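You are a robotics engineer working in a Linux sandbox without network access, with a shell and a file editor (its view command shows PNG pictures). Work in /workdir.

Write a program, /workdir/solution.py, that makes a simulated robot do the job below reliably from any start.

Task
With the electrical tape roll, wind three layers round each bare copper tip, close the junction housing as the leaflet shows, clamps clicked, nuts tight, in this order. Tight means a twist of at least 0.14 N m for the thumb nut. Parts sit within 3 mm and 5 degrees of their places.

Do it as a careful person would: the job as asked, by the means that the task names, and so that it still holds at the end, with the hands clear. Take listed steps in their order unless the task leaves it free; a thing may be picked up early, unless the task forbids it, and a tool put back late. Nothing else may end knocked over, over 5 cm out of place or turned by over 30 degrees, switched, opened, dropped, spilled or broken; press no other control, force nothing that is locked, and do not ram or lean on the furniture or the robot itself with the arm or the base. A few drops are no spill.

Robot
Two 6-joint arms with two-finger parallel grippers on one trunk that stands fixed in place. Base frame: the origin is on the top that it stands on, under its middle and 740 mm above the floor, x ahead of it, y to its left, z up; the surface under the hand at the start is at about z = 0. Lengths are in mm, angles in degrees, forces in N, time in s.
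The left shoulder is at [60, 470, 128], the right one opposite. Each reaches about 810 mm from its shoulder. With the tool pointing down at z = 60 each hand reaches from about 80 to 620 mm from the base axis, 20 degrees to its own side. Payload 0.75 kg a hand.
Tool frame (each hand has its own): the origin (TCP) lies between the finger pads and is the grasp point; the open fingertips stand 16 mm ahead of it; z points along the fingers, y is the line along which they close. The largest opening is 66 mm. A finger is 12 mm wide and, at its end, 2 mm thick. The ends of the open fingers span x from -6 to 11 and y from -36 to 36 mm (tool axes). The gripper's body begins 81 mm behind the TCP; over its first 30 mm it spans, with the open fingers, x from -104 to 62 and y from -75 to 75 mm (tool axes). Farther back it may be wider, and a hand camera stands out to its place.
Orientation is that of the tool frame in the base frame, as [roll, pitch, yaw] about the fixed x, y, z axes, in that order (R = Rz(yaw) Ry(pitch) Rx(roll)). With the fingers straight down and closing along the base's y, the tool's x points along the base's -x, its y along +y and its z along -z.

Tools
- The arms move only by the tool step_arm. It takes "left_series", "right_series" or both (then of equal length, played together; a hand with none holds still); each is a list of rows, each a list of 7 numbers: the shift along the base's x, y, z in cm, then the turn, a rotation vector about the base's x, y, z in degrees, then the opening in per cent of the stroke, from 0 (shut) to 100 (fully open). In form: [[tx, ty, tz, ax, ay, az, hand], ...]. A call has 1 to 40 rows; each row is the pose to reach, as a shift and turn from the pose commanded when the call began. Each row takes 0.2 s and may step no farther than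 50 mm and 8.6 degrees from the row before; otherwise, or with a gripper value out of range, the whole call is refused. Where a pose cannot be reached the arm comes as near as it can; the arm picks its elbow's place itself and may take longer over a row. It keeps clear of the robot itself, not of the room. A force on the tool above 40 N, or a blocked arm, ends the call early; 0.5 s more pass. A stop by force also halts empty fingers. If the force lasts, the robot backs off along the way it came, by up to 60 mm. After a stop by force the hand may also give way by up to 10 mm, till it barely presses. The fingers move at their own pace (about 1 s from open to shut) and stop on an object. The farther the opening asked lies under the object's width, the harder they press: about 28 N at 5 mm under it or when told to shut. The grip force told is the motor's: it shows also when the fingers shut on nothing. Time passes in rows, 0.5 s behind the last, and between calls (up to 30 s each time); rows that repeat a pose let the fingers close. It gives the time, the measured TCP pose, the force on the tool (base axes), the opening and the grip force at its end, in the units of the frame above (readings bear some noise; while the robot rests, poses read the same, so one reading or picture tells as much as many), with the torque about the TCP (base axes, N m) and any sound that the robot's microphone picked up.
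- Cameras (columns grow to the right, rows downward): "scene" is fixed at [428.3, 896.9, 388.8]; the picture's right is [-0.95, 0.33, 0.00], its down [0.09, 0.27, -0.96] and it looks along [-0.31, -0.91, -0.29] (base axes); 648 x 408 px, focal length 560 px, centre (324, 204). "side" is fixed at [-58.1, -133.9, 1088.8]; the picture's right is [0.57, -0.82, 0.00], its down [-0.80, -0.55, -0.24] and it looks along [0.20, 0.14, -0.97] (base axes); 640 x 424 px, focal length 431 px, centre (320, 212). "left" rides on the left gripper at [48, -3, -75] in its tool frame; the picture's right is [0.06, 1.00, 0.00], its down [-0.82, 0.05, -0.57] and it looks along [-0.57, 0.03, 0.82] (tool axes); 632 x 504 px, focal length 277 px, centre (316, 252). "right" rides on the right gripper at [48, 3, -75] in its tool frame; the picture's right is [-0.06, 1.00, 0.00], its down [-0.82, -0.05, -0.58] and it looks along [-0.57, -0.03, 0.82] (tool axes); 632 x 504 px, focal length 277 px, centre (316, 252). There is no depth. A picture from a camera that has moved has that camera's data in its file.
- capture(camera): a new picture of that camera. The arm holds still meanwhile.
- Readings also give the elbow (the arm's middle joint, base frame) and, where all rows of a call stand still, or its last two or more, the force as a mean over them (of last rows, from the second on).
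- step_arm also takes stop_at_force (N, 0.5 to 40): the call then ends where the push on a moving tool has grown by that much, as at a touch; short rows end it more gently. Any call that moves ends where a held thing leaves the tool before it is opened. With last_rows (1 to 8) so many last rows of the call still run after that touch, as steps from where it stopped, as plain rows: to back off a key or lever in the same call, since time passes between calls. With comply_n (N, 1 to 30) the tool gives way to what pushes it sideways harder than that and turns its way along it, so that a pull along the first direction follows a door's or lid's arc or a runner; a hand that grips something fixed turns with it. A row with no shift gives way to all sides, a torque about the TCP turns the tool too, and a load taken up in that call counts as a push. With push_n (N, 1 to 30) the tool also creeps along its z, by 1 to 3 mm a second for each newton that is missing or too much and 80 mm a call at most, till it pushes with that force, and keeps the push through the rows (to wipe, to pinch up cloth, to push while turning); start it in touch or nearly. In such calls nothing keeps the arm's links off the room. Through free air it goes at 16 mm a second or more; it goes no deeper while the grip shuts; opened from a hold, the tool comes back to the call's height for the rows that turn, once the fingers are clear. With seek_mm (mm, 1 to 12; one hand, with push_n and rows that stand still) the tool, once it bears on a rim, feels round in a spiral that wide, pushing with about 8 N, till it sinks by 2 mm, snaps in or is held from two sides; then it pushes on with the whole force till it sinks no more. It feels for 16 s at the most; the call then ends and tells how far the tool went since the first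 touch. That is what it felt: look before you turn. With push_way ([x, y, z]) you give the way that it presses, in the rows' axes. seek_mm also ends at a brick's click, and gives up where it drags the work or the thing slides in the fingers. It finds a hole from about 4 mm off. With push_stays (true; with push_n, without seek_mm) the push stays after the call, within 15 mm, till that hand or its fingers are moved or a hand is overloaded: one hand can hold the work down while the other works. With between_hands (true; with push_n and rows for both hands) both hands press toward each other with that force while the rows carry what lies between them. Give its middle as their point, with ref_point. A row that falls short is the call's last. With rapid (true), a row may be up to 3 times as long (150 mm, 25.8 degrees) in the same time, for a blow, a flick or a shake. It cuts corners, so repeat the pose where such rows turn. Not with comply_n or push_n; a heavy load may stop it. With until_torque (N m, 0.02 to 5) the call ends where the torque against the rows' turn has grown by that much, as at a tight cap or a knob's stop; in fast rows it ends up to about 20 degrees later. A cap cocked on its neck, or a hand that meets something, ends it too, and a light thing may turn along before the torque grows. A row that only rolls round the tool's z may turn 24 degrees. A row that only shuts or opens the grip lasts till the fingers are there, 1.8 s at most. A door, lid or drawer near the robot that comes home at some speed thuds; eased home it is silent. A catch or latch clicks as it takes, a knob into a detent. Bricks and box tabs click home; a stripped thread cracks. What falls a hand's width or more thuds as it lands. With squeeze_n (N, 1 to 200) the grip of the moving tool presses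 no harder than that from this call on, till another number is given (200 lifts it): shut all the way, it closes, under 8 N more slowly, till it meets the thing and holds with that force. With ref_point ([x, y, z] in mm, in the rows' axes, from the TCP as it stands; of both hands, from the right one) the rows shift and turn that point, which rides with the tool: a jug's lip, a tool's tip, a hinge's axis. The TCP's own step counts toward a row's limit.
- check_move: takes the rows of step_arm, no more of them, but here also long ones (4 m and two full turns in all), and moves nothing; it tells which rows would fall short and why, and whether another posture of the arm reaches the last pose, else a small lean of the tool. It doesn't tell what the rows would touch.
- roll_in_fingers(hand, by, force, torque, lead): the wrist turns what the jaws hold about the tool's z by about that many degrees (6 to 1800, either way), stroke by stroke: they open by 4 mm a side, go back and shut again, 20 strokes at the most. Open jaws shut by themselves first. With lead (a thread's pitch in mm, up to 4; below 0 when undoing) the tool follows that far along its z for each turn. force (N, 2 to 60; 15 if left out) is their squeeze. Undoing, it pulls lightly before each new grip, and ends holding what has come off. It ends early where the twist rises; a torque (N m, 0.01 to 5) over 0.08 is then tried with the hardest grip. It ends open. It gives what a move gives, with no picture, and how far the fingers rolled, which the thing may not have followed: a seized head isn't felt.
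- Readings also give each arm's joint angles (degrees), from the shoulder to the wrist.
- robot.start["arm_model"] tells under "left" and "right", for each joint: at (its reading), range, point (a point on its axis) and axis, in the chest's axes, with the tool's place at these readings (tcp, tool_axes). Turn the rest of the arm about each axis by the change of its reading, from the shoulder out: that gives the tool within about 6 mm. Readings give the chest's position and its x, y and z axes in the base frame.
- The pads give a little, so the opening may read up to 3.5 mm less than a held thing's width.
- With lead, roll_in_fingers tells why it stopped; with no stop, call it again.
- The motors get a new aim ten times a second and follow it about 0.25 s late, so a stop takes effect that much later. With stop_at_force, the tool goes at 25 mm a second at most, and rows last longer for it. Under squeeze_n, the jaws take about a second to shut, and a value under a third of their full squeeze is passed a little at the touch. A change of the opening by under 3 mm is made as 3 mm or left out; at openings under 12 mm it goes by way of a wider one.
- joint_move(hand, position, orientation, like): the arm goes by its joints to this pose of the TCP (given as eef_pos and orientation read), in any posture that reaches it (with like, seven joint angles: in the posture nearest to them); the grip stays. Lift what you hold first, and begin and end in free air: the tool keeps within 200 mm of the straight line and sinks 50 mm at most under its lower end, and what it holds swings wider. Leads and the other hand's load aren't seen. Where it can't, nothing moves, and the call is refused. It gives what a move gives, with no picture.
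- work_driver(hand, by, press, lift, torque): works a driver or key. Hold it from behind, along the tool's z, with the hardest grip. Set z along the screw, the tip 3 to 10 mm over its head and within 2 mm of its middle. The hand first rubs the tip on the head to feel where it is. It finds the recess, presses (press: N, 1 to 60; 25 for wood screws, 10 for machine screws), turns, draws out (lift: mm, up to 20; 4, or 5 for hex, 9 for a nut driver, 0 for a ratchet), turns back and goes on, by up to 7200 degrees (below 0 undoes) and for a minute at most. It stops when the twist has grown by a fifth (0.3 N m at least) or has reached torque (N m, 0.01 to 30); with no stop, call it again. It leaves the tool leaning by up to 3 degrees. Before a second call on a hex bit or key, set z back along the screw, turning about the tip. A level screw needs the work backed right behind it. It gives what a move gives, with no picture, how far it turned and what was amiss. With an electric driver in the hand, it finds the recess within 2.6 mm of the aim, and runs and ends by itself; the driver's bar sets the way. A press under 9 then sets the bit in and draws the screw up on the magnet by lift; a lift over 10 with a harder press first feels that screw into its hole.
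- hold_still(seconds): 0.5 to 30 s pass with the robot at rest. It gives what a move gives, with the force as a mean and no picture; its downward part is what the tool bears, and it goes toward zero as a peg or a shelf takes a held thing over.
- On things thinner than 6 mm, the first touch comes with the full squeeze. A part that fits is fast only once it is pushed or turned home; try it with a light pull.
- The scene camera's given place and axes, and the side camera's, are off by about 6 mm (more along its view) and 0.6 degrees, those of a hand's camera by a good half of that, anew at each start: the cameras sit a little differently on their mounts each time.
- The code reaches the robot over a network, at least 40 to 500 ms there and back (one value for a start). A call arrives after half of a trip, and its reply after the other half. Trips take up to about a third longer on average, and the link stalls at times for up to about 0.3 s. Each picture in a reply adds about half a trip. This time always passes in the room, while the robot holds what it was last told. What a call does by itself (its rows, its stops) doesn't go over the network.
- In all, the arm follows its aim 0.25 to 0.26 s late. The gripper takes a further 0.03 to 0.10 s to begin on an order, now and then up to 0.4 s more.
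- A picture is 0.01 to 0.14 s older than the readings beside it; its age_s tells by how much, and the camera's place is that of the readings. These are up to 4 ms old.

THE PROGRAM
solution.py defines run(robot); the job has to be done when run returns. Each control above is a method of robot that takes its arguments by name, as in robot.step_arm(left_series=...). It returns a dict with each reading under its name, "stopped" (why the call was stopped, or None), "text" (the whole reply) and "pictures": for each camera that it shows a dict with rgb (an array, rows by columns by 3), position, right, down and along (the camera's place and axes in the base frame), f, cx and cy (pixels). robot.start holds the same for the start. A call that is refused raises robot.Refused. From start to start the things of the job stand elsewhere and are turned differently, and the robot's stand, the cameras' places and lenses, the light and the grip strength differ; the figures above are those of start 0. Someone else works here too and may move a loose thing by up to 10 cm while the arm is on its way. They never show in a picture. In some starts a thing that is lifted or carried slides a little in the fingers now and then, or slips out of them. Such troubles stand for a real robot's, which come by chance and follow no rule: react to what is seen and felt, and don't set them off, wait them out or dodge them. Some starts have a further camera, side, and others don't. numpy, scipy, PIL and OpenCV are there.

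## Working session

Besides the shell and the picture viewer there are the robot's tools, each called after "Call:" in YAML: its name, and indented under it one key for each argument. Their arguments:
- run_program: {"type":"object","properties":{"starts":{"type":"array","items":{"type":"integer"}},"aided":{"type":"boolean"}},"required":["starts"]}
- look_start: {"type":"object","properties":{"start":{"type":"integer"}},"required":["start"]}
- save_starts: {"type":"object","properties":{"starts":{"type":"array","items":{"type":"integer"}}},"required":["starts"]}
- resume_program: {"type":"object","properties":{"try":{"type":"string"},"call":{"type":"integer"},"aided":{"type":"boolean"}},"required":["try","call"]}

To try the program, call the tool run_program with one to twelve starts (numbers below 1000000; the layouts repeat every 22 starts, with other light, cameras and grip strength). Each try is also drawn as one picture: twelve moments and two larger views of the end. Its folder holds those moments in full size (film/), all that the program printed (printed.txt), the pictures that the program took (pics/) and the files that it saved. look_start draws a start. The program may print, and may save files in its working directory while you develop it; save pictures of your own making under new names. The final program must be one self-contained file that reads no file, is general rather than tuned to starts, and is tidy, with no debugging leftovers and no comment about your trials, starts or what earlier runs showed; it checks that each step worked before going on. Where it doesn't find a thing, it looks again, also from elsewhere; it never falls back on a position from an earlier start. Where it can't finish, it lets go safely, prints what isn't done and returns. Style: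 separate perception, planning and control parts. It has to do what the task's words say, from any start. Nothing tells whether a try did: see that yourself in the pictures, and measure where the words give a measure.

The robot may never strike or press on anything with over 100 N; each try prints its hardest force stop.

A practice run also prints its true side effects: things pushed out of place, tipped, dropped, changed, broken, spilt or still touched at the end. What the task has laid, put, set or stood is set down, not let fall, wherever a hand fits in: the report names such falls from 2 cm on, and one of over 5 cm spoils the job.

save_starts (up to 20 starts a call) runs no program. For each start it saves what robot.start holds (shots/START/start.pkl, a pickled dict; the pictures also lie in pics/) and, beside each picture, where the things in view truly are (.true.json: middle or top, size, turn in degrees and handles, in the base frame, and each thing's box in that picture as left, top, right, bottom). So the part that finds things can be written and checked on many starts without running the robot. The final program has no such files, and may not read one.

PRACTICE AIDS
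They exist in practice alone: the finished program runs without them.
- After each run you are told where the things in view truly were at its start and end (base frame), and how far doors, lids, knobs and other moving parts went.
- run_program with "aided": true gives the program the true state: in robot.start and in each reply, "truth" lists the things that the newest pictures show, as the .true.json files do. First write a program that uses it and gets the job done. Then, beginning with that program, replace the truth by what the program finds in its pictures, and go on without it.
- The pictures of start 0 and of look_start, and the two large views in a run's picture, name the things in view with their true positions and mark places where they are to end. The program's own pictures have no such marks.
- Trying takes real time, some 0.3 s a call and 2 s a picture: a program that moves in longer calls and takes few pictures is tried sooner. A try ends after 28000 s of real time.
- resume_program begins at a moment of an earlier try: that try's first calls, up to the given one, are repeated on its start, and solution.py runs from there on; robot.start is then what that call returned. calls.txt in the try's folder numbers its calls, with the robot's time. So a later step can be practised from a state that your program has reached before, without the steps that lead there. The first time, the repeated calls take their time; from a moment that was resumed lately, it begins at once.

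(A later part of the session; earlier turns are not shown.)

```bash
cd /workdir && cat src/14_parts.py; cat dev/head.py
```

```text
# ---- The loose parts. A part's frame lies in its middle, with z up as it is fitted.

def turns(step):
    return [lying(0, 0, yaw) for yaw in range(0, 360, step)]


class Kind:
    """half: half the size. symmetries: the turns that make no difference.
    rests: the ways in which it may lie on a level top."""

    symmetries = turns(15) + [turn @ Pose(R=rot(X * 180)) for turn in turns(15)]
    rests = [np.eye(3)]

    def resting(self, x, y, yaw, rest, level=0.0):
        return Pose((x, y, level + np.abs(rest[2]) @ self.half), rot(Z * yaw) @ rest)

    def blocks(self):
        """Boxes about the part's middle that hold it, each as its far upper corner."""
        return [self.half]


class Roll(Kind):
    name, half = "tape roll", np.array([24.5, 24.5, 8.5])
    CORE = (17.35, 18.9)

    def outline(self, eye):
        return drum_outline(self.half[0], self.half[2], eye)

    def core(self, eye):
        inner, outer = (circle(np.sign(eye[2]) * self.half[2] * Z, r, 60) for r in self.CORE)
        return joined([inner._replace(outward=-inner.outward), outer])

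    def looks(self, view):
        return np.maximum(view.not_table, soft_step(-view.grey, -32, 8))

    def stages(self, view, reaches, on_table, scale):
        if on_table:
            stages = [(self.outline, reach, self.looks(view)) for reach in reaches]
        else:
            stages = [(self.core, reach, 2.5 * view.redness) for reach in reaches]
        if scale < 1.8:
            return stages + [(self.outline, 2, None)]
        return stages + [(self.core, 3, 2.5 * view.redness),
                         (lambda eye: joined([self.core(eye), self.outline(eye)]), 2, None)]


class Nut(Kind):
    name, half = "thumb nut", np.array([10.7, 10.7, 8.0])
    rests = [np.eye(3), rot(X * 90)]
    FACE, BORE = 10.15, 3.1

    def outline(self, eye):
        return drum_outline(self.half[0], self.half[2] - 0.5, eye)

    def bore(self, eye):
        edges = circle(np.sign(eye[2]) * self.half[2] * Z, self.BORE, 30)
        return edges._replace(outward=-edges.outward)

    def face(self, eye):
        return joined([circle(np.sign(eye[2]) * self.half[2] * Z, self.FACE, 50), self.bore(eye)])

    def rims(self, eye):
        up = np.sign(eye[2]) * Z
        foot = circle(-up * (self.half[2] - 0.3), self.FACE + 0.15, 50)
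        return joined([circle(up * self.half[2], self.FACE, 60), subset(foot, facing(foot, eye))])

    def looks(self, view):
        return np.maximum(view.yellow, soft_step(view.grey, 215, 15))

    def stages(self, view, reaches, on_table, scale):
        if not on_table:
            brass = np.sqrt(np.maximum(view.colour[..., 0] - view.colour[..., 2], 0) + 4) / 8
            return ([(self.outline, reach, brass) for reach in reaches] + [(self.rims, 4, None)]
                    + [(lambda eye: joined([self.rims(eye), self.bore(eye)]), 2, None)])
        stages = [(self.outline, reach, self.looks(view)) for reach in reaches]
        if scale < 1.6:
            return stages + [(self.outline, 2, None)]
        return stages + [(self.face, reach, view.grey / 100) for reach in (3, 2)]


class Clamp(Kind):
    name, half = "lead clamp", np.array([20.0, 8.0, 10.0])
    symmetries = turns(180)
    rests = [rot(X * angle) for angle in (0, 90, -90, 180)]
    GROOVE, HOLE = (3.6, -3.4), 2.9
    BODIES = [((-20, -8, GROOVE[1]), (20, 8, 10)),
              ((-20, -8, -10), (-GROOVE[0], 8, 0)), ((GROOVE[0], -8, -10), (20, 8, 0))]
    EDGES = placed(Pose(R=rot(90 * X)), prism(
        [(20, 10), (-20, 10), (-20, -10), (-GROOVE[0], -10), (-GROOVE[0], GROOVE[1]), GROOVE,
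         (GROOVE[0], -10), (20, -10)], -8, 8, 1.3))

    def outline(self, eye):
        return silhouette(self.EDGES, eye, self.BODIES)

    def details(self, eye):
        holes = [circle((x, 0, 10 * np.sign(eye[2])), self.HOLE, 16) for x in (-PIN_X, PIN_X)]
        return joined([unblocked(self.EDGES, eye, self.BODIES)]
                      + (holes if abs(unit(eye)[2]) > 0.5 else []))

    def looks(self, view):
        return view.yellow

    def stages(self, view, reaches, on_table, scale):
        return ([(self.outline, reach, view.yellow) for reach in reaches]
                + [(self.details, 2, None)])


class Cover(Kind):
    name, half = "cover", np.array([40.0, 75.0, 10.0])
    symmetries = turns(180)
    PLATE, HANDLE, LABEL, HOLE = 3.3, (15.0, 29.5), (12.05, 26.05), 3.9
    BODIES = [(-half, (40, 75, PLATE - 10)), ((-HANDLE[0], -HANDLE[1], -10), (*HANDLE, 10))]
    TOP, FOOT = rectangle(40, 75, PLATE - 10, 2.5), rectangle(40, 75, -10, 2.5)

    def blocks(self):
        return [np.array(high) for _, high in self.BODIES]

    def label(self, eye):
        return rectangle(*self.LABEL, 9.8, 1.5)

    def outline(self, eye):
        return unblocked(joined([subset(self.TOP, ~facing(self.TOP, eye)),
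                                 subset(self.FOOT, facing(self.FOOT, eye))]), eye, self.BODIES[1:])

    def details(self, eye):
        holes = [circle((0, y, self.PLATE - 10), self.HOLE, 16) for y in (-STUD_Y, STUD_Y)]
        return unblocked(joined([self.label(eye), self.TOP, *holes]), eye, self.BODIES[1:])

    def looks(self, view):
        return view.not_table

    def stages(self, view, reaches, on_table, scale):
        return ([(self.label, reach, view.yellow) for reach in reaches]
                + [(self.outline, reach, view.not_table) for reach in (10, 5) if on_table]
                + [(self.details, reach, None) for reach in (3, 2)])


ROLL, NUT, CLAMP, COVER = Roll(), Nut(), Clamp(), Cover()


def fit_part(view, kind, guess, spread, on_table=True):
    """The pose of a part near the guess, and the fit. `spread` is the guess's covariance."""
    camera = view.camera.inv()
    scale = view.f / np.linalg.norm(camera(guess.p))
    slack = 3.5 * scale * np.sqrt(spread.diagonal()[:3].max())
    reaches = [r for r in (28, 18, 10, 6, 4) if r < max(slack, 6.5)]
    fit = fit_shape(view, lambda x: camera @ guess.moved(x), spread,
                    kind.stages(view, reaches, on_table, scale))
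    return guess.moved(fit.x), fit


def hide_part(view, kind, pose, grow=3):
    in_camera = view.camera.inv() @ pose
    points = in_camera(kind.outline(in_camera.inv().p).points)
    if len(points) > 2 and points[:, 2].min() > 5:
        view.hide(points, grow)


TABLE_CELL = 2.0
TABLE_GRID = np.meshgrid(np.arange(-150, 620, TABLE_CELL), np.arange(-720, 720, TABLE_CELL))
Sighting = namedtuple("Sighting", "score kind pose")


def roll_guesses(view, level_at):
    solid, known = top_view(view, ROLL.looks(view), 2 * ROLL.half[2], TABLE_GRID)
    radius = np.hypot(*np.meshgrid(*[np.arange(-18, 19) * TABLE_CELL] * 2))
    ring, bare = (radius > 18) & (radius < 24), (radius < 9) | ((radius > 28) & (radius < 35))
    score = cv2.filter2D(((solid - 0.5) * known).astype(np.float32), -1,
                         ring / ring.sum() - bare / bare.sum())
    for row, column in np.argwhere((score == cv2.dilate(score, np.ones((21, 21)))) & (score > 0.3)):
        x, y = TABLE_GRID[0][row, column], TABLE_GRID[1][row, column]
        yield [(ROLL, ROLL.resting(x, y, 0, np.eye(3), level_at((x, y, 0))))]


def yellow_guesses(view, level_at):
    """For each yellow patch, the parts that it might belong to."""
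    mask = cv2.morphologyEx(((NUT.looks(view) > 0.5) & (view.hidden == 0)).astype(np.uint8),
                            cv2.MORPH_CLOSE, np.ones((3, 3), np.uint8))
    count, labels, stats, middles = cv2.connectedComponentsWithStats(mask)
    for i in np.flatnonzero(stats[1:, cv2.CC_STAT_AREA] > 50) + 1:
        level = level_at(view.on_plane(middles[i], 20))
        points = view.on_plane(np.argwhere(labels == i)[:, ::-1], level + 9)
        middle = points.mean(0)
        seen = view.camera.inv()(middle)
        area = len(points) * (seen[2] / view.f) ** 2 * unit(seen)[2]
        yaw = bearing(np.linalg.eigh(np.cov(points[:, :2].T))[1][:, 1])
        guesses = []
        if 170 < area < 650:
            guesses.append((NUT, NUT.resting(*middle[:2], 0, np.eye(3), level)))
        if 430 < area < 1600:
            guesses += [(CLAMP, CLAMP.resting(*middle[:2], yaw, rest, level))
                        for rest in CLAMP.rests]
        if 400 < area < 1700:
            x, y, _ = view.on_plane(middles[i], level + 20)
            guesses.append((COVER, COVER.resting(x, y, yaw + 90, np.eye(3), level)))
        yield guesses


def table_around(view, kind, pose):
    """The share of bare table in a ring round the part."""
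    ring = circle(pose.p * (1, 1, 0), np.hypot(*kind.half[:2]) + 14, 40).points
    pixels = view.project(ring)[None]
    return 1 - np.mean(np.r_[sample(view.not_table, pixels)[view.shows(pixels)], 1.0])


def outline_contrast(view, kind, pose):
    """By how much the picture looks more like the part just inside its outline than outside."""
    in_camera = view.camera.inv() @ pose
    pixels, _, across = in_picture(view, in_camera, kind.outline(in_camera.inv().p))
    offset = max(3.0, 2 * view.f / np.linalg.norm(in_camera.p))
    inside, outside = (np.clip(pixels + k * across, -10, 2000)[None] for k in (-offset, offset))
    image, seen = kind.looks(view), view.shows(inside) & view.shows(outside)
    step = (sample(image, inside) - sample(image, outside)) * seen
    return float(step.sum() / max(seen.sum(), 0.7 * seen.size, 1))


def detect_parts(view, level_at):
    """The loose parts that the view shows. level_at(point) is the height of the top there."""
    sightings = []
    for guesses in itertools.chain(roll_guesses(view, level_at), yellow_guesses(view, level_at)):
        fitted = []
        for kind, guess in guesses:
            distance = np.linalg.norm(guess.p - view.camera.p)
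            if distance > 520 or level_at(guess.p) == 0 and table_around(view, kind, guess) < 0.3:
                continue
            pose, fit = fit_part(view, kind, guess, spread_of(4, 4, 2, 0.7, 0.7, 10))
            if fit.support > 0.55 and fit.count > 30:
                score = fit.support * outline_contrast(view, kind, pose) * (1.2 - distance / 1500)
                fitted.append(Sighting(score, kind, pose))
        sightings += sorted((s for s in fitted if s.score > 0.4), key=lambda s: -s.score)[:1]
    return sightings


class TableMap:
    """What else is on the table: slim things such as leads, which are low, and broad ones
    ahead of the robot's feet such as the cards, which rise with a slope."""

    LOW_HEIGHT, TALL_SLOPE, FEET_END = 9.0, np.radians(68), 175.0

    def __init__(self):
        self.weight, self.covered = np.zeros((2, *TABLE_GRID[0].shape), np.float32)
        self.to_low = self.to_tall = np.full(TABLE_GRID[0].shape, 1000, np.float32)

    def add(self, view):
        """Take in a view in which the known things are hidden."""
        evidence, known = top_view(view, view.not_table, 3, TABLE_GRID)
        x, y, z = view.camera.p
        weight = known * (1e5 / ((TABLE_GRID[0] - x) ** 2 + (TABLE_GRID[1] - y) ** 2 + z * z)) ** 3
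        self.weight += weight
        self.covered += weight * evidence

    def settle(self):
        _, labels, stats, _ = cv2.connectedComponentsWithStats(
            (self.covered > 0.45 * self.weight).astype(np.uint8))
        low = ((labels > 0) & (stats[labels, cv2.CC_STAT_AREA] > 40)).astype(np.uint8)
        tall = low * (TABLE_GRID[0] > self.FEET_END)
        for operation, cells in ((cv2.MORPH_CLOSE, 5), (cv2.MORPH_OPEN, 25), (cv2.MORPH_CLOSE, 61)):
            tall = cv2.morphologyEx(tall, operation, np.ones((cells, cells), np.uint8))
        self.to_low = TABLE_CELL * cv2.distanceTransform(1 - low, cv2.DIST_L2, 5)
        self.to_tall = TABLE_CELL * (cv2.distanceTransform(1 - tall, cv2.DIST_L2, 5)
                                     - cv2.distanceTransform(tall, cv2.DIST_L2, 5))

    def distance(self, points):
        cells = (points[None, :, :2] - (TABLE_GRID[0][0, 0], TABLE_GRID[1][0, 0])) / TABLE_CELL
        heights = points[:, 2]
        low = np.hypot(sample(self.to_low, cells)[0], np.maximum(heights - self.LOW_HEIGHT, 0))
        tall = (sample(self.to_tall, cells)[0] * np.sin(self.TALL_SLOPE)
                + heights * np.cos(self.TALL_SLOPE))
        return min(low.min(), tall.min())


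# ---- development harness
import pickle, time, traceback, sys, resource
np.set_printoptions(suppress=True, linewidth=170, precision=1)
LOG=[];TRACE=[];B=[None];CALLS=[];JOB=[None];AIDED=[False]
def note(*a): TRACE.append(' '.join(str(x) for x in a))
def caller(skip=('look','play','send','follow','go','move','sight_housing','wrapped','route','<genexpr>')):
    f=sys._getframe(2);o=[]
    while f and len(o)<2:
        if f.f_code.co_name not in skip: o.append(f.f_code.co_name)
        f=f.f_back
    return '<'.join(o)
_look=Arm.look
def look(self,tag=''):
    v=_look(self);H=B[0].scene.housing if B[0] and B[0].scene else Pose()
    v.entry=dict(hand=self.name,tag=tag or sys._getframe(1).f_code.co_name,by=caller(),rgb=cv2.imencode('.png',v.rgb)[1].tobytes(),f=v.f,cx=v.centre[0]+.5,cy=v.centre[1]+.5,tool=(v.tool.p,v.tool.R),mount=(v.mount.p,v.mount.R),table=np.median(self.table_colours,axis=0),gap=v.gap,q=self.q.copy(),parts=[],housing=None,H=(H.p,H.R))
    LOG.append(v.entry);note('#%d'%(len(LOG)-1),self.name[0],v.entry['by'],self.pose.p,'t',self.reply['clock']);return v
Arm.look=look
_update=Arm.update
def update(self,v):
    v=_update(self,v)
    if hasattr(v,'entry'): v.entry.update(tool=(v.tool.p,v.tool.R),mount=(v.mount.p,v.mount.R))
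    return v
Arm.update=update
_take=Arm.take_readings
def take(self,reply):
    _take(self,reply)
    known=('clock','left_','right_','left joints','right joints','chest','stops so far')
    extra=[l for l in reply['text'].split('\n') if l.strip() and not l.startswith(known)] if 'pictures' not in reply or not reply['pictures'] else []
    CALLS.append((self.name,reply['clock'],self.q.copy(),self.force,self.moment,self.gap))
    if extra: note('  >>',reply['clock'],self.name[0],' | '.join(extra)[:330])
Arm.take_readings=take
_play=Arm.play
def play(self,twists,**o):
    try: return _play(self,twists,**o)
    finally: note('  .',self.reply['clock'],self.name[0],caller(),len(twists),self.pose.p,'F',self.force,'g',self.gap,o or '')
Arm.play=play
_fp=fit_part
def fit_part(view,kind,guess,spread,on_table=True):
    p,f=_fp(view,kind,guess,spread,on_table)
    if sys._getframe(1).f_code.co_name!='detect_parts':
        note('   fit',kind.name,'' if on_table else 'off',f.x,'%.2f'%f.support,f.count)
        c=view.camera.inv()@p;view.entry['parts'].append((kind.name,c.p,c.R,(guess.p,guess.R),spread,on_table))
    return p,f
_fh=fit_tool_to_housing
def fit_tool_to_housing(view,housing,spread,covered=False):
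    f=_fh(view,housing,spread,covered);note('   housing',np.array2string(f.x,precision=2),'%.2f'%f.support,f.count)
    c=(view.tool.moved(f.x)@view.mount).inv()@housing;view.entry['housing']=(c.p,c.R,f.support,f.count,f.information,spread,covered);return f
_pc=plan_carry
def plan_carry(scene,arms,part,errand):
    t=time.time();p=_pc(scene,arms,part,errand)
    note('plan',part.kind.name,part.pose.p,'->',round(float(p.rating),1),p.arm.name,'direct' if p.direct else 'stop',p.goal and p.goal.p,p.grasp.width,p.start and (p.start@p.grasp.tool).R[:,2],p.goal and (p.goal@p.grasp.tool).R[:,2],'%.1fs'%(time.time()-t))
    return p
def traced(name,fmt=lambda r:r):
    f=globals()[name]
    def wrapped(*a,**k):
        r=f(*a,**k);note('   ',name,fmt(r));return r
    globals()[name]=wrapped
traced('bare_copper');traced('joint_angle')
_stock=Workbench.take_stock
def take_stock(self,views):
    _stock(self,views);note('STOCK H',self.scene.housing.p,round(self.scene.housing.yaw,1),[(p.kind.name,p.pose.p,p.pose.R[2].round()) for p in self.scene.loose])
Workbench.take_stock=take_stock
WIND=[]
_follow=Arm.follow
def follow(self,poses,touching=False,**o):
    q0=self.q;st=self.friction.state.copy();r=_follow(self,poses,touching,**o)
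    if self.tether is not None:
        d=self.carried.p-self.tether;e=self.pose.p-poses[-1].p
        note('   orbit %.0f r %.1f z %.1f'%(bearing(d),np.hypot(*d[:2]),d[2]),'e',e)
        WIND.append(dict(q0=q0,q=self.q,want=self.errors.joints_for(poses[-1]),aim=self.chain.joints(self.aim),sag=self.sag(self.q),lev=self.levers(self.q),d=d,state=st,t=self.reply['clock']))
    return r
Arm.follow=follow
def things(r):
    t=r['truth']; return t if isinstance(t,list) else t['things']
def thing(r,name): return [t for t in things(r) if name in t['name']]
def tr(name,cam='scene'):
    return AIDED[0] and [(t['centre'],t.get('tilt'),t.get('yaw')) for t in thing(B[0].arms[0].robot.capture(camera=cam),name)]
def say(a,tag): note(tag,a.pose.p,'F',a.force,'M',np.array2string(a.moment,precision=2),'gap',a.gap)
def clock(): return max(a.reply['clock'] for a in B[0].arms)
def dump():
    pickle.dump(LOG,open('log.pkl','wb'));open('trace.txt','w').write('\n'.join(TRACE));pickle.dump(CALLS,open('calls.pkl','wb'));pickle.dump(WIND,open('wind.pkl','wb'))
_steps=Job.steps
def steps(self):
    JOB[0]=self;B[0]=self.bench
    def wrap_step(k,name,step):
        def wrapped():
            note('STEP',name,clock(),time.strftime('%H:%M:%S'),resource.getrusage(0).ru_maxrss//1024,'MB')
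            if k and not any(a.held for a in B[0].arms): checkpoint(str(k))
            try: step()
            except Exception as e: note('TROUBLE',name,repr(e),clock());raise
            finally: open('trace.txt','w').write('\n'.join(TRACE))
        return wrapped
    return [(n,wrap_step(k,n,s)) for k,(n,s) in enumerate(_steps(self)) if k in WANT]
Job.steps=steps
WANT=range(99)
_run=run
def run(robot):
    AIDED[0]='truth' in robot.start
    try: _run(robot)
    except Exception: print(traceback.format_exc()[-900:])
    finally: dump()
class _P(pickle.Pickler):
    def persistent_id(self,o):
        if B[0] and o is B[0].arms[0].robot: return 'robot'
        if isinstance(o,(type,Kind)) :
            for k,v in globals().items():
                if v is o and (not isinstance(o,type) or o.__module__==__name__): return k
def checkpoint(name):
    for a in B[0].arms: a.reply={k:v for k,v in a.reply.items() if k!='pictures'}
    _P(open('cp_%s.pkl'%name,'wb')).dump(JOB[0].__dict__)
def restore(robot,path):
    class U(pickle.Unpickler):
        def persistent_load(self,k): return robot if k=='robot' else globals()[k]
    state=U(open(path,'rb')).load()
    for a in state['bench'].arms: a.take_readings(robot.start)
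    return state
```

```bash
cd /workdir && cat src/00_geometry.py; cat dev/x10.py dev/x8.py dev/wind.py dev/lib.py; ls runs runs/016_start27 2>/dev/null | head -150
```

```text
"""Tape two wire joints, bend them flat and close their junction housing.

Lengths are in mm, angles in degrees, forces in N. Poses are in the base frame unless
said otherwise. The file has five parts: geometry, perception, planning, control, the job.
"""
import itertools
import re
from collections import namedtuple
from functools import partial

import cv2
import numpy as np
from scipy.linalg import block_diag
from scipy.ndimage import gaussian_filter1d
from scipy.spatial.transform import Rotation


class Trouble(Exception):
    """A step could not be done."""


# ======================================================================================
# Geometry: poses, and the measures of the robot and of the things
# ======================================================================================

X, Y, Z = np.eye(3)


def rot(vector):
    return Rotation.from_rotvec(np.asarray(vector, float), degrees=True).as_matrix()


def rotvec(matrix):
    return Rotation.from_matrix(matrix).as_rotvec(degrees=True)


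def unit(vectors):
    return vectors / np.maximum(np.linalg.norm(vectors, axis=-1, keepdims=True), 1e-9)


def wrap(angle, period=360.0):
    return (angle + period / 2) % period - period / 2


def bearing(vector):
    return np.degrees(np.arctan2(vector[1], vector[0]))


def heading(angle):
    return rot(Z * angle) @ X


def pointing_down(yaw=0.0, pitch=0.0):
    """Tool axes with the fingers down. At yaw 0 the hand's camera looks along +x, and a
    positive pitch turns it further down."""
    return rot(Z * yaw) @ rot(Y * pitch) @ np.diag([-1.0, 1.0, -1.0])


class Pose:
    def __init__(self, p=(0, 0, 0), R=np.eye(3)):
        self.p = np.array(p, float)
        self.R = np.array(R, float)

    def __matmul__(self, other):
        return Pose(self(other.p), self.R @ other.R)

    def __call__(self, points):
        return np.asarray(points, float) @ self.R.T + self.p

    def inv(self):
        return Pose(-self.R.T @ self.p, self.R.T)

    def shifted(self, shift):
        return Pose(self.p + shift, self.R)

    def moved(self, twist):
        """Shifted by twist[:3] and turned about its own origin by twist[3:]."""
        return Pose(self.p + twist[:3], rot(twist[3:]) @ self.R)

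    def twist_to(self, other):
        return np.r_[other.p - self.p, rotvec(other.R @ self.R.T)]

    @property
    def yaw(self):
        return bearing(self.R[:, 0])


def lying(x, y, yaw=0.0, z=0.0):
    return Pose((x, y, z), rot(Z * yaw))


class Chain:
    """Kinematics of one arm: waist, shoulder, elbow, forearm roll, wrist pitch, tool roll."""

    UPPER_ARM, FOREARM, HAND = 305.94, 300.0, 199.7
    LOW = np.array([-172.0, -88.0, 14.0, -172.0, 12.0, -171.0])
    HIGH = np.array([172.0, 79.0, 172.0, 172.0, 123.0, 171.0])

    def __init__(self, side):
        self.shoulder = np.array([60.0, 470.0 * side, 128.0])

    def joints(self, pose):
        a, b = self.UPPER_ARM, self.FOREARM
        wrist = pose.p - self.HAND * pose.R[:, 2] - self.shoulder
        elbow = np.arccos(np.clip((wrist @ wrist - a * a - b * b) / (2 * a * b), -1, 1))
        lean = (np.arctan2(np.hypot(*wrist[:2]), wrist[2])
                - np.arctan2(b * np.sin(elbow), a + b * np.cos(elbow)))
        waist, lean, elbow = bearing(wrist), np.degrees(lean), np.degrees(elbow)
        m = (rot(Z * waist) @ rot(Y * (lean + elbow))).T @ pose.R
        return np.r_[waist, lean, elbow, bearing(m[:, 2]),
                     np.degrees(np.arccos(np.clip(m[2, 2], -1, 1))),
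                     bearing((-m[2, 0], m[2, 1]))]

    def links(self, q):
        """The tool's pose, and each joint's axis and a point on it."""
        waist = rot(Z * q[0])
        upper, fore = waist @ rot(Y * q[1]), waist @ rot(Y * (q[1] + q[2]))
        rolled = fore @ rot(Z * q[3])
        tool = rolled @ rot(Y * q[4]) @ rot(Z * q[5])
        elbow = self.shoulder + self.UPPER_ARM * upper[:, 2]
        wrist = elbow + self.FOREARM * fore[:, 2]
        axes = np.array([Z, waist[:, 1], waist[:, 1], fore[:, 2], rolled[:, 1], tool[:, 2]])
        points = np.array([self.shoulder, self.shoulder, elbow, wrist, wrist, wrist])
        return Pose(wrist + self.HAND * tool[:, 2], tool), axes, points

    def pose(self, q):
        return self.links(q)[0]

    def jacobian(self, q):
        """The tool's twist for one degree of each joint."""
        tool, axes, points = self.links(q)
        return np.vstack([np.radians(np.cross(axes, tool.p - points)).T, axes.T])

    def gravity(self, q):
        """The torque of the arm's weight on each joint, in N m."""
        tool, axes, points = self.links(q)
        masses = [((points[1] + points[2]) / 2, 0.8, 1), ((points[2] + points[3]) / 2, 0.75, 2),
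                  (points[3] + 80 * tool.R[:, 2], 0.9, 5)]
        return np.array([sum(axes[i] @ np.cross(at - points[i], -9.81e-3 * kg * Z)
                             for at, kg, last in masses if i <= last) for i in range(6)])

    def margin(self, q):
        """How many degrees the joints stay within their limits; negative if out of reach."""
        return min((q - self.LOW).min(), (self.HIGH - q).min())


# The housing's frame lies on the table under its middle, with y along the lead.
BOARD = np.array([60.0, 160.0, 11.9])          # half width, half length, height
BOX = np.array([40.0, 75.0, 47.6])
BOX_INSIDE = np.array([36.4, 71.45])
STUD_Y, STUD_TOP, THREAD_LENGTH = 64.0, 58.5, 7.2
PIN_X, PIN_Y, PIN_TOP = 12.0, 112.5, 22.8
JOINT_PIVOT = np.array([-14.0, 45.0, 24.0])    # the other one lies opposite
JOINT_LENGTH, COPPER_LENGTH = 78.0, 12.5

FINGERTIP = 16.2                               # ahead of the TCP
WANT=range(4)
_wind=Job.wind
def wind(self,arm,end,tip,start):
    old=arm.look
    def look(*a):
        v=old(*a)
        if arm.tether is not None: note('TRUE roll',tr('roll',arm.name),'est',arm.carried.p,'tip',tip.p)
        return v
    arm.look=look
    try: return _wind(self,arm,end,tip,start)
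    finally: del arm.look
Job.wind=wind
def twist(arm): return -arm.moment@arm.reading.R[:,2]
def nut_truth(arm,top):
    t=tr('nut',arm.name)
    return t and min(t,key=lambda n:np.linalg.norm(np.subtract(n[0],top.p)))
def run_down(self,arm,part,top,side):
    for k in range(14):
        depth=self.regrip(arm,part,top,12 if side>0 else 200);q0=arm.q[5];t0=nut_truth(arm,top)
        stopped=arm.roll(self.STROKE,75,until_torque=0.06 if side>0 else 0.1)
        note('NUT stroke depth %.1f turned %.0f gap %.1f twist %.2f'%(depth,arm.q[5]-q0,arm.gap,twist(arm)),t0,nut_truth(arm,top),bool(stopped))
        if (stopped or arm.gap<17) and depth>THREAD_LENGTH-2.5: break
    else: raise Trouble("the nut does not come down")
    self.regrip(arm,part,top,200);q0=arm.q[5]
    for j in range(12):
        arm.roll(3,15);note('NUT step %.1f lead %.2f twist %.2f gap %.1f grip %s'%(arm.q[5]-q0,arm.chain.joints(arm.aim)[5]-arm.q[5],twist(arm),arm.gap,arm.reply[arm.name+'_grip_force']),arm.pose.p,nut_truth(arm,top))
        if arm.gap<17 or twist(arm)>0.6: break
    for T in(0.15,0.2,0.25):
        self.regrip(arm,part,top,200);q0=arm.q[5]
        st=arm.roll(30,10,until_torque=T)
        note('NUT test',T,'turned %.1f gap %.1f'%(arm.q[5]-q0,arm.gap),bool(st),nut_truth(arm,top))
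Job.run_down=run_down
exec(open('/workdir/dev/lib.py').read())
run=sys.argv[1]
fs=sorted(glob.glob(f'/workdir/runs/{run}*/wind.pkl'))
im=np.full((220*len(fs),1900,3),255,np.uint8)
for k,f in enumerate(fs):
    W=pickle.load(open(f,'rb'));y0=220*k+110
    for z in(-4,-2,0,2,4): cv2.line(im,(0,y0-z*18),(1900,y0-z*18),(200,200,200) if z else (120,120,120))
    z=np.array([w['d'][2] for w in W]);r=np.array([np.hypot(*w['d'][:2]) for w in W]);s=min(9,1880/max(len(W),1))
    for v,c in((z,(255,0,0)),((r-ORBIT)/2,(0,120,255))):
        cv2.polylines(im,[np.c_[10+s*np.arange(len(v)),y0-18*v].astype(np.int32)],False,c,1,cv2.LINE_AA)
    for i,w in enumerate(W[1:],1):
        if np.sign(w['want'][2]-W[i-1]['want'][2])!=np.sign(W[i-1]['want'][2]-W[i-2]['want'][2]): cv2.circle(im,(int(10+s*i),int(y0-18*z[i])),3,(0,0,0),-1)
    cv2.putText(im,f[14:25],(5,y0-90),0,.5,(0,0,0))
    if len(W): print(f[14:25],len(W),'z sd %.2f  >2: %.0f%% >3: %.0f%%'%(z.std(),100*np.mean(abs(z)>2),100*np.mean(abs(z)>3)),'r sd %.1f'%r.std(),'band',W[-1]['state'][:,1],'give',W[-1]['state'][:,2].round(3))
Image.fromarray(im).save('/tmp/m.png')
import sys,glob,types; sys.path.insert(0,'/workdir')
from tools import *
import numpy as np
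np.set_printoptions(suppress=True,linewidth=170,precision=2)
for f in sorted(glob.glob('/workdir/src/[0-8]*.py')): exec(compile(open(f).read(),f,'exec'))
def rpose(rd,h): return Pose(rd[h+'_eef_pos'],Rotation.from_euler('xyz',rd[h+'_orientation'],degrees=True).as_matrix())
def campose(p):
    u,_,v=np.linalg.svd(np.column_stack([p['right'],p['down'],p['along']]));return Pose(p['position'],u@v)
def draw(view,pose,edges,z=1,col=(0,255,255),im=None,box=None):
    im=cv2.resize(view.rgb,None,fx=z,fy=z,interpolation=cv2.INTER_CUBIC) if im is None else im
    at=pose(edges.points if hasattr(edges,'points') else edges)
    for u in view.pixels(at)[at[:,2]>5]:
        if np.abs(u).max()<3000: cv2.circle(im,(int(((u[0]+.5)*z-.5)*16),int(((u[1]+.5)*z-.5)*16)),12,col,-1,cv2.LINE_AA,4)
    return im
def views(run):
    o=[]
    D=pickle.load(open(glob.glob(f'/workdir/runs/{run}*/log.pkl')[0],'rb'))
    T={h:np.median([table_colour(d) for d in D if d['hand']==h][:30] or [np.ones(3)],axis=0) for h in('left','right')}
    for d in D:
        v=View(d,d.get('table',T[d['hand']]),Pose(*d['tool']),Pose(*d['mount']),d['gap'],d['q']);v.hide_fingers();v.tag=d['tag'];v.hand=d['hand'];v.q=d['q'];v.d=d;o.append(v)
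    return o
def some(run,idx=None,tags=None):
    D=pickle.load(open(glob.glob(f'/workdir/runs/{run}*/log.pkl')[0],'rb'))
    def dec(d):
        if isinstance(d['rgb'],bytes): d['rgb']=cv2.imdecode(np.frombuffer(d['rgb'],np.uint8),1)
        return d
    if 'table' not in D[0]: T={h:np.median([table_colour(d) for d in D if d['hand']==h][:30] or [np.ones(3)],axis=0) for h in('left','right')}
    for i,d in enumerate(D):
        if (idx is None or i in idx) and (tags is None or d['tag'] in tags):
            d=dec(dict(d));v=View(d,d['table'] if 'table' in d else T[d['hand']],Pose(*d['tool']),Pose(*d['mount']),d['gap'],d['q']);v.hide_fingers();v.d=d;v.i=i;v.tag=d['tag'];v.hand=d['hand'];yield v
runs:
003_start0
004_start0
005_start0
005_start4
005_start9
006_start0
007_start22
007_start23
007_start24
008_start22
009_start25
010_start0
010_start25
011_start22
012_start24
013_start24
014_start26
014_start27
014_start30
014_start33
014_start36
014_start39
015_start26
015_start36
016_start27
016_start31
016_start36
016_start37
016_start40
016_start41

runs/016_start27:
calls.pkl
calls.txt
cp_1.pkl
film
film.png
log.pkl
pics
printed.txt
solution.py
trace.txt
wind.pkl
```

```bash
cd /workdir && cat src/10_perception.py; grep -n "bare_copper\|TRUE" runs/016_start27/trace.txt | head -60
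```

```text
# ======================================================================================
# Perception
# ======================================================================================

def sample(image, pixels):
    pixels = np.asarray(pixels, np.float32)
    return cv2.remap(image, pixels[..., 0], pixels[..., 1], cv2.INTER_LINEAR,
                     borderMode=cv2.BORDER_REPLICATE)


def soft_step(value, at, width):
    return 0.5 + 0.5 * np.tanh((value - at) / width)


def table_colour(picture):
    """The colour of the green table top: that of the greenest part of the picture."""
    pixels = cv2.blur(np.asarray(picture["rgb"], np.float32), (5, 5))[::4, ::4].reshape(-1, 3)
    pixels = pixels[pixels.mean(1) > 0.5 * np.percentile(pixels.mean(1), 80)]
    logs = np.log(pixels + 8)
    greenness = logs[:, 1] - 0.7 * logs[:, 0] - 0.3 * logs[:, 2]
    return np.median(pixels[greenness > np.percentile(greenness, 95) - 0.06], axis=0)


class View:
    """A picture, with the pose of the tool that carried the camera and the camera's mount.
    Its colours are balanced on the table top, which this camera shows in the colour `table`."""

    TABLE = np.array([98.0, 122.0, 108.0])

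    def __init__(self, picture, table, tool, mount, gap, posture):
        self.rgb = np.asarray(picture["rgb"])
        self.f = picture["f"]
        self.centre = np.array([picture["cx"], picture["cy"]]) - 0.5
        self.size = np.array(self.rgb.shape[1::-1])
        self.tool, self.mount, self.gap, self.posture = tool, mount, gap, posture
        colour = cv2.GaussianBlur(self.rgb.astype(np.float32), (0, 0), 0.6)
        self.colour = colour * (self.TABLE / table).astype(np.float32)
        self.grey = self.colour.mean(2)
        logs = np.log(self.colour + 8)
        self.redness = logs[..., 0] - logs[..., 1]
        yellowness = (logs[..., 0] + logs[..., 1]) / 2 - logs[..., 2]
        self.yellow = soft_step(yellowness - 1.3 * np.maximum(self.redness, 0), 0.36, 0.15)
        self.brown = soft_step(self.redness, 0.05, 0.06)
        self.not_table = soft_step(self.redness, -0.115, 0.035)
        self.hidden = np.zeros(self.grey.shape, np.float32)

    @property
    def camera(self):
        return self.tool @ self.mount

    def pixels(self, in_camera):
        return self.f * in_camera[..., :2] / np.maximum(in_camera[..., 2:], 1e-3) + self.centre

    def project(self, points):
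        return self.pixels(self.camera.inv()(points))

    def on_plane(self, pixels, z):
        rays = (np.asarray(pixels, float) - self.centre) / self.f
        rays = np.concatenate([rays, np.ones_like(rays[..., :1])], -1) @ self.camera.R.T
        return self.camera.p + rays * (z - self.camera.p[2]) / np.minimum(rays[..., 2:], -1e-3)

    def shows(self, pixels, border=3):
        inside = ((pixels > border) & (pixels < self.size - 1 - border)).all(-1)
        flat = np.clip(pixels, -10, 2000).reshape(-1, pixels.shape[-2], 2)
        return inside & (sample(self.hidden, flat).reshape(inside.shape) < 0.1)

    def hide(self, corners_in_camera, grow=3):
        """Leave the picture of a convex body out of all searches."""
        hull = cv2.convexHull(np.clip(self.pixels(corners_in_camera), -4000, 4000).astype(np.int32))
        cv2.fillConvexPoly(self.hidden, hull, 1.0)
        cv2.polylines(self.hidden, [hull], True, 1.0, 2 * grow + 1)

    def hide_fingers(self):
        self.hidden[:] = 0
        for part, side in itertools.product(FINGER_PARTS, (1, -1)):
            self.hide(self.mount.inv()((part + Y * self.gap / 2) * (1, side, 1)))


# ---- Fitting the edges of a known shape to a picture

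Edges = namedtuple("Edges", "points tangents outward")
Fit = namedtuple("Fit", "x information support count")


def line(a, b, outward, count):
    a, b = np.asarray(a, float), np.asarray(b, float)
    steps = (np.arange(count)[:, None] + 0.5) / count
    return Edges(a + steps * (b - a), np.tile(unit(b - a), (count, 1)),
                 np.tile(np.asarray(outward, float), (count, 1)))


def polygon(corners, z, spacing):
    """The edges of a level polygon whose corners run anticlockwise."""
    corners = np.c_[np.asarray(corners, float), np.full(len(corners), z)]
    return joined(line(a, b, unit(np.cross(b - a, Z)), max(2, int(np.linalg.norm(b - a) / spacing)))
                  for a, b in zip(corners, np.roll(corners, -1, 0)))


def rectangle(x, y, z, spacing):
    return polygon([(x, y), (-x, y), (-x, -y), (x, -y)], z, spacing)


def circle(centre, radius, count):
    angles = np.linspace(0, 2 * np.pi, count, endpoint=False)
    outward = np.c_[np.cos(angles), np.sin(angles), np.zeros(count)]
    return Edges(np.asarray(centre, float) + radius * outward, np.cross(Z, outward), outward)


def joined(parts):
    return Edges(*map(np.concatenate, zip(*parts)))


def subset(edges, keep):
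    return Edges(*(part[keep] for part in edges))


def facing(edges, eye):
    return ((eye - edges.points) * edges.outward).sum(1) > 0


def hits(points, eye, boxes, since):
    """Whether the lines from the points (0) to the eye (1) meet a box beyond `since`."""
    rays = eye - points
    rays = np.where(np.abs(rays) < 1e-9, 1e-9, rays)
    hit = np.zeros(len(rays), bool)
    for low, high in boxes:
        a, b = (np.add(low, 0.1) - points) / rays, (np.subtract(high, 0.1) - points) / rays
        hit |= np.maximum(a, b).min(1) > np.maximum(np.minimum(a, b).max(1), since)
    return hit


def unblocked(edges, eye, boxes):
    """The edges that none of the boxes (low corner, high corner) hides from the eye."""
    return subset(edges, ~hits(edges.points, eye, boxes, 0))


def silhouette(edges, eye, boxes):
    """Those of the boxes' edges that have the background on one side."""
    aside = unit(np.cross(edges.tangents, eye - edges.points))
    one, other = (hits(edges.points + k * aside, eye, boxes, -np.inf) for k in (0.5, -0.5))
    return subset(edges._replace(outward=np.where(one[:, None], -aside, aside)), one != other)


def prism(corners, low, high, spacing):
    return joined([polygon(corners, low, spacing), polygon(corners, high, spacing)]
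                  + [line((*each, low), (*each, high), unit(np.array([*each, 0.0])),
                          max(2, int((high - low) / spacing))) for each in corners])


def drum_outline(radius, half_height, eye):
    near, far = np.sign(eye[2]) * half_height * Z, -np.sign(eye[2]) * half_height * Z
    top, foot = circle(near, radius, 60), circle(far, radius, 60)
    return joined([subset(top, ~facing(top, eye)), subset(foot, facing(foot, eye))])


def placed(pose, edges):
    return Edges(pose(edges.points), edges.tangents @ pose.R.T, edges.outward @ pose.R.T)


def in_picture(view, pose, edges):
    """The edges' pixels, and there the directions along them and outward across them."""
    pixels = view.pixels(pose(edges.points))
    along = unit(view.pixels(pose(edges.points + 0.1 * edges.tangents)) - pixels)
    across = along[:, ::-1] * (-1, 1)
    out = view.pixels(pose(edges.points + 0.1 * edges.outward)) - pixels
    return pixels, along, across * np.where((across * out).sum(1) < 0, -1, 1)[:, None]


def match_edges(view, pose, edges, reach, inside):
    """Search across each edge for its picture: for a fall of the image `inside` on the way
    out if that is given, else for any change of colour."""
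    pixels, along, across = in_picture(view, pose, edges)
    steps = np.arange(-reach - 0.5, reach + 0.51, 0.5)
    strips = np.clip(pixels[:, None] + steps[:, None] * across[:, None], -10, 2000)
    profile = sum(sample(view.colour if inside is None else inside,
                         strips + k * along[:, None]) for k in (-1, 0, 1)) / 3
    slope = gaussian_filter1d(profile, max(1.2, reach / 10), axis=1, order=1)
    score = np.linalg.norm(slope, axis=2) / 1.5 if inside is None else -slope / 0.02
    score = score * view.shows(strips)
    best = score[:, 1:-1].argmax(1) + 1
    left, peak, right = (score[np.arange(len(best)), best + k] for k in (-1, 0, 1))
    offset = steps[best] + 0.25 * (left - right) / np.minimum(left - 2 * peak + right, -1e-6)
    seen = (pose(edges.points)[:, 2] > 15) & view.shows(pixels[None])[0]
    found = seen & (peak > 1) & (peak >= left) & (peak >= right)
    return seen, found, pixels + offset[:, None] * across, across


def fit_shape(view, place, spread, stages, x=None):
    """Fit the parameters x of a shape's pose in the camera, place(x), with the prior
    covariance `spread` about zero. A stage is (edges for an eye, reach in pixels, inside)."""
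    prior = np.linalg.inv(spread)
    x = np.zeros(len(prior)) if x is None else np.array(x, float)
    failed = Fit(x, np.zeros_like(prior), 0.0, 0)
    for shape, reach, inside in stages:
        edges = shape(place(x).inv().p)
        if len(edges.points) < 8:
            return failed
        seen, found, pixels, across = match_edges(view, place(x), edges, reach, inside)
        if found.sum() < 8:
            return failed
        points, pixels, across = edges.points[found], pixels[found], across[found]

        def misses(at):
            return ((view.pixels(place(at)(points)) - pixels) * across).sum(1)

        noise = max(0.45, reach / 6)
        for scale in (3, 2, 1, 1):
            miss = misses(x)
            slope = np.array([(misses(x + step) - miss) / 0.01 for step in 0.01 * np.eye(len(x))])
            weight = 1 / (noise ** 2 + (miss / scale) ** 2)
            information = slope * weight @ slope.T / 4
            x = x - np.linalg.solve(information + prior, slope * weight @ miss / 4 + prior @ x)
    close = int((np.abs(misses(x)) < 0.8).sum())
    return Fit(x, information, close / seen.sum(), close)


def spread_of(*sigmas):
    return np.diag(np.square(np.array(sigmas, float)))


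# ---- The hand's camera against the fingers

# Outline of a finger in the tool frame, with y counted outward from its pad:
# two points, the direction out of the finger, and the number of samples.
FINGER_LINES = [((8.93, 2.29, 16.23), (18.95, 23.04, -32.66), (0, 1, 0.4), 24),
                ((-1.76, 0.21, 13.4), (-23.91, 6.42, -47.21), (-0.3, -1, 0), 24),
                ((8.41, -0.04, 16.27), (0.67, -0.11, 16.15), (0, -1, 0.2), 10),
                ((9.56, 7.84, -55.03), (-2.98, 7.34, -55.27), (0, 1, 0), 12)]
FINGER_PARTS = [np.array([(-1, 0, 16.2), (9, 0, 16.2), (-1, 2.3, 16.2), (9, 2.3, 16.2),
                          (-24, 6.4, -47), (19, 6.4, -47), (19, 23, -33), (19, 30, -47),
                          (-24, 30, -47)]),
                np.array(list(itertools.product((-28, 26), (5, 45), (-42, -62))))]


def finger_edges(gap, lines):
    one = joined(line(*each) for each in lines)
    one = one._replace(points=one.points + Y * gap / 2)
    return joined([one, Edges(*(part * (1, -1, 1) for part in one))])


def fit_mount(views):
    """The camera's pose in the tool frame, from the open fingers' outline in several views."""
    view = views[0]
    view.hidden[:] = 0
    darkness = -0.5 * np.log(np.median([each.grey for each in views], axis=0) + 10)
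    flanks = finger_edges(view.gap, FINGER_LINES[:2])
    outline = finger_edges(view.gap, FINGER_LINES)
    brightness = np.exp(-2 * darkness) / -100
    stages = ([(lambda eye: flanks, reach, darkness) for reach in (30, 20, 10)]
              + [(lambda eye: outline, 8, darkness)]
              + [(lambda eye: outline, reach, brightness) for reach in (4, 3, 2)])
    fit = fit_shape(view, lambda x: view.mount.moved(x).inv(),
                    spread_of(3, 3, 3, 0.35, 0.35, 0.35), stages)
    return view.mount.moved(fit.x), fit


# ---- The housing

BOARD_TOP = rectangle(*BOARD, 4)
BOARD_FOOT = rectangle(*BOARD[:2], 0, 4)
HOUSING_EDGES = joined([BOARD_TOP, BOARD_FOOT, rectangle(*BOX[:2], BOARD[2], 3)])
RIM_EDGES = joined([rectangle(*BOX, 3), rectangle(*BOX_INSIDE, BOX[2], 3)])
HOUSING_BODIES = [(BOARD * (-1, -1, 0), BOARD)] + [
    (np.minimum(a, b), np.maximum(a, b)) for s in (1, -1) for a, b in (
        ((s * BOX_INSIDE[0], -BOX[1], 0), BOX * (s, 1, 1)),
        ((-BOX[0], s * BOX_INSIDE[1], 0), BOX * (1, s, 1)))]
COVER_BODIES = [((-BOX[0], -BOX[1], 0), BOX + Z * 3.3), ((-15, -29.5, 0), (15, 29.5, BOX[2] + 20))]
STUD_TOPS = joined(circle((0, y, STUD_TOP), 2.9, 20) for y in (-STUD_Y, STUD_Y))


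def fit_tool_to_housing(view, housing, spread, covered=False):
    """The twist from the view's tool pose to the one from which the housing looks so."""
    edges = joined([HOUSING_EDGES, STUD_TOPS if covered else RIM_EDGES])
    bodies = HOUSING_BODIES + (COVER_BODIES if covered else [])

    def board_outline(eye):
        return unblocked(joined([subset(BOARD_TOP, ~facing(BOARD_TOP, eye)),
                                 subset(BOARD_FOOT, facing(BOARD_FOOT, eye))]), eye, bodies)

    sigmas = np.sqrt(np.diag(spread))
    reach = 3 * view.f * np.hypot(np.radians(sigmas[3:].max()),
                                  sigmas[:3].max() / view.camera.p[2])
    stages = [(board_outline, r, view.brown) for r in (45, 30, 15, 8) if r < 1.6 * reach]
    stages += [(lambda eye: unblocked(edges, eye, bodies), r, None) for r in (5, 3, 2)]
    return fit_shape(view, lambda x: (view.tool.moved(x) @ view.mount).inv() @ housing,
                     spread, stages)


def top_view(view, image, z, grid):
    """An image of the view as seen from above on the level z, and where it is known."""
    in_camera = view.camera.inv()(np.dstack([*grid, np.full(grid[0].shape, z)]))
    pixels = np.clip(view.pixels(in_camera), -10, 2000)
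    return sample(image, pixels), view.shows(pixels) & (in_camera[..., 2] > 20)


def find_housing(view):
    """The rough pose of the wooden board with the box on it, and how well it matches."""
    cell = 4.0
    xs, ys = np.arange(-250, 750, cell), np.arange(-800, 800, cell)
    woody, known = top_view(view, view.brown, BOARD[2], np.meshgrid(xs, ys))
    evidence = ((2 * woody - 1) * known).astype(np.float32)
    offsets = np.dstack(np.meshgrid(*[np.arange(-50, 51) * cell] * 2))
    best = (-np.inf, None)
    for yaw in range(-90, 90, 4):
        local = np.abs(offsets @ rot(Z * yaw)[:2, :2])
        board = (local < BOARD[:2]).all(2)
        bare = board & ~(local < BOX[:2] + 8).all(2)
        around = (local < BOARD[:2] + 20).all(2) & ~board
        score = cv2.filter2D(evidence, -1, (bare / bare.sum() - around / around.sum()) / 2,
                             borderType=cv2.BORDER_CONSTANT)
        row, column = np.unravel_index(score.argmax(), score.shape)
        if score.max() > best[0]:
            best = (score.max(), lying(xs[column], ys[row], yaw))
    return best
128:TRUE roll [([157.0, -9.0, 97.0], 0, 0.0)] est [152.   -9.8  95.7] tip [161.7 -57.2  95.7]
145:TRUE roll [([211.0, -48.0, 95.0], 0, 0.0)] est [206.9 -48.8  95.3] tip [161.7 -57.2  95.7]
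162:TRUE roll [([174.0, -102.0, 98.0], 2, 0.0)] est [ 171.9 -103.3   96.6] tip [161.7 -57.2  95.7]
179:TRUE roll [([120.0, -63.0, 97.0], 0, 0.0)] est [116.  -65.3  96.7] tip [161.7 -57.2  95.7]
183:    bare_copper [-0.2 -0.2 -0.3]
197:TRUE roll [([158.0, -10.0, 96.0], 0, -1.0)] est [153.7 -11.4  95.5] tip [161.7 -57.2  95.7]
214:TRUE roll [([212.0, -48.0, 96.0], 0, 0.0)] est [207.8 -48.9  96. ] tip [161.7 -57.2  95.7]
231:TRUE roll [([173.0, -102.0, 98.0], 3, 0.0)] est [ 170.2 -103.5   96.6] tip [161.7 -57.2  95.7]
248:TRUE roll [([120.0, -64.0, 98.0], 2, 0.0)] est [116.7 -66.1  96.3] tip [161.7 -57.2  95.7]
252:    bare_copper [-0.1 -0.1 -0.1]
266:TRUE roll [([158.0, -9.0, 96.0], 0, 0.0)] est [153.6 -11.1  95.6] tip [161.7 -57.2  95.7]
283:TRUE roll [([212.0, -47.0, 97.0], 0, 0.0)] est [207.8 -47.8  96.2] tip [161.7 -57.2  95.7]
300:TRUE roll [([174.0, -102.0, 97.0], 1, 0.0)] est [ 171.  -103.8   96.4] tip [161.7 -57.2  95.7]
317:TRUE roll [([119.0, -64.0, 97.0], 1, 0.0)] est [115.  -66.2  96.1] tip [161.7 -57.2  95.7]
321:    bare_copper [ 0.1 -0.1 -0.4]
335:TRUE roll [([158.0, -9.0, 96.0], 0, 0.0)] est [153.  -10.6  95.9] tip [161.7 -57.2  95.7]
352:TRUE roll [([211.0, -47.0, 96.0], 0, -1.0)] est [207.4 -48.2  95.3] tip [161.7 -57.2  95.7]
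369:TRUE roll [([173.0, -103.0, 98.0], 3, 0.0)] est [ 169.7 -103.7   96. ] tip [161.7 -57.2  95.7]
386:TRUE roll [([120.0, -65.0, 97.0], 0, 0.0)] est [116.2 -66.4  95.9] tip [161.7 -57.2  95.7]
390:    bare_copper [-0.  -0.1 -0.2]
425:TRUE roll [([186.0, -99.0, 97.0], 1, -1.0)] est [ 182.2 -100.4   96.4] tip [ 190.9 -146.9   95.7]
442:TRUE roll [([239.0, -137.0, 97.0], 3, 0.0)] est [ 237.1 -137.2   95.3] tip [ 190.9 -146.9   95.7]
459:TRUE roll [([201.0, -192.0, 97.0], 2, 0.0)] est [ 199.6 -193.7   96.2] tip [ 190.9 -146.9   95.7]
476:TRUE roll [([147.0, -154.0, 96.0], 1, 0.0)] est [ 144.6 -156.4   95.3] tip [ 190.9 -146.9   95.7]
480:    bare_copper [2.7 3.  2.7]
494:TRUE roll [([186.0, -99.0, 97.0], 1, 0.0)] est [ 182.6 -101.1   96.7] tip [ 190.9 -146.9   95.7]
511:TRUE roll [([238.0, -137.0, 97.0], 0, -1.0)] est [ 236.  -138.1   95.7] tip [ 190.9 -146.9   95.7]
528:TRUE roll [([202.0, -192.0, 97.0], 1, -1.0)] est [ 200.3 -193.3   96. ] tip [ 190.9 -146.9   95.7]
545:TRUE roll [([147.0, -154.0, 97.0], 3, 0.0)] est [ 144.5 -155.8   95.5] tip [ 190.9 -146.9   95.7]
549:    bare_copper [0.1 0.2 0.2]
563:TRUE roll [([185.0, -100.0, 98.0], 2, 0.0)] est [ 181.4 -101.3   96.2] tip [ 190.9 -146.9   95.7]
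580:TRUE roll [([239.0, -137.0, 97.0], 0, -1.0)] est [ 236.1 -138.    96.3] tip [ 190.9 -146.9   95.7]
597:TRUE roll [([201.0, -193.0, 97.0], 2, -1.0)] est [ 199.2 -193.8   95.8] tip [ 190.9 -146.9   95.7]
614:TRUE roll [([148.0, -154.0, 97.0], 2, 0.0)] est [ 144.6 -155.6   95.8] tip [ 190.9 -146.9   95.7]
618:    bare_copper [-0.   0.1  0.1]
632:TRUE roll [([186.0, -99.0, 96.0], 1, 0.0)] est [ 182.2 -100.5   95.3] tip [ 190.9 -146.9   95.7]
649:TRUE roll [([239.0, -137.0, 96.0], 0, 0.0)] est [ 237.2 -138.3   95.7] tip [ 190.9 -146.9   95.7]
666:TRUE roll [([201.0, -192.0, 97.0], 2, 0.0)] est [ 199.6 -192.7   95.4] tip [ 190.9 -146.9   95.7]
683:TRUE roll [([148.0, -154.0, 95.0], 2, -1.0)] est [ 145.1 -155.6   95. ] tip [ 190.9 -146.9   95.7]
687:    bare_copper [0.  0.1 0.2]
```

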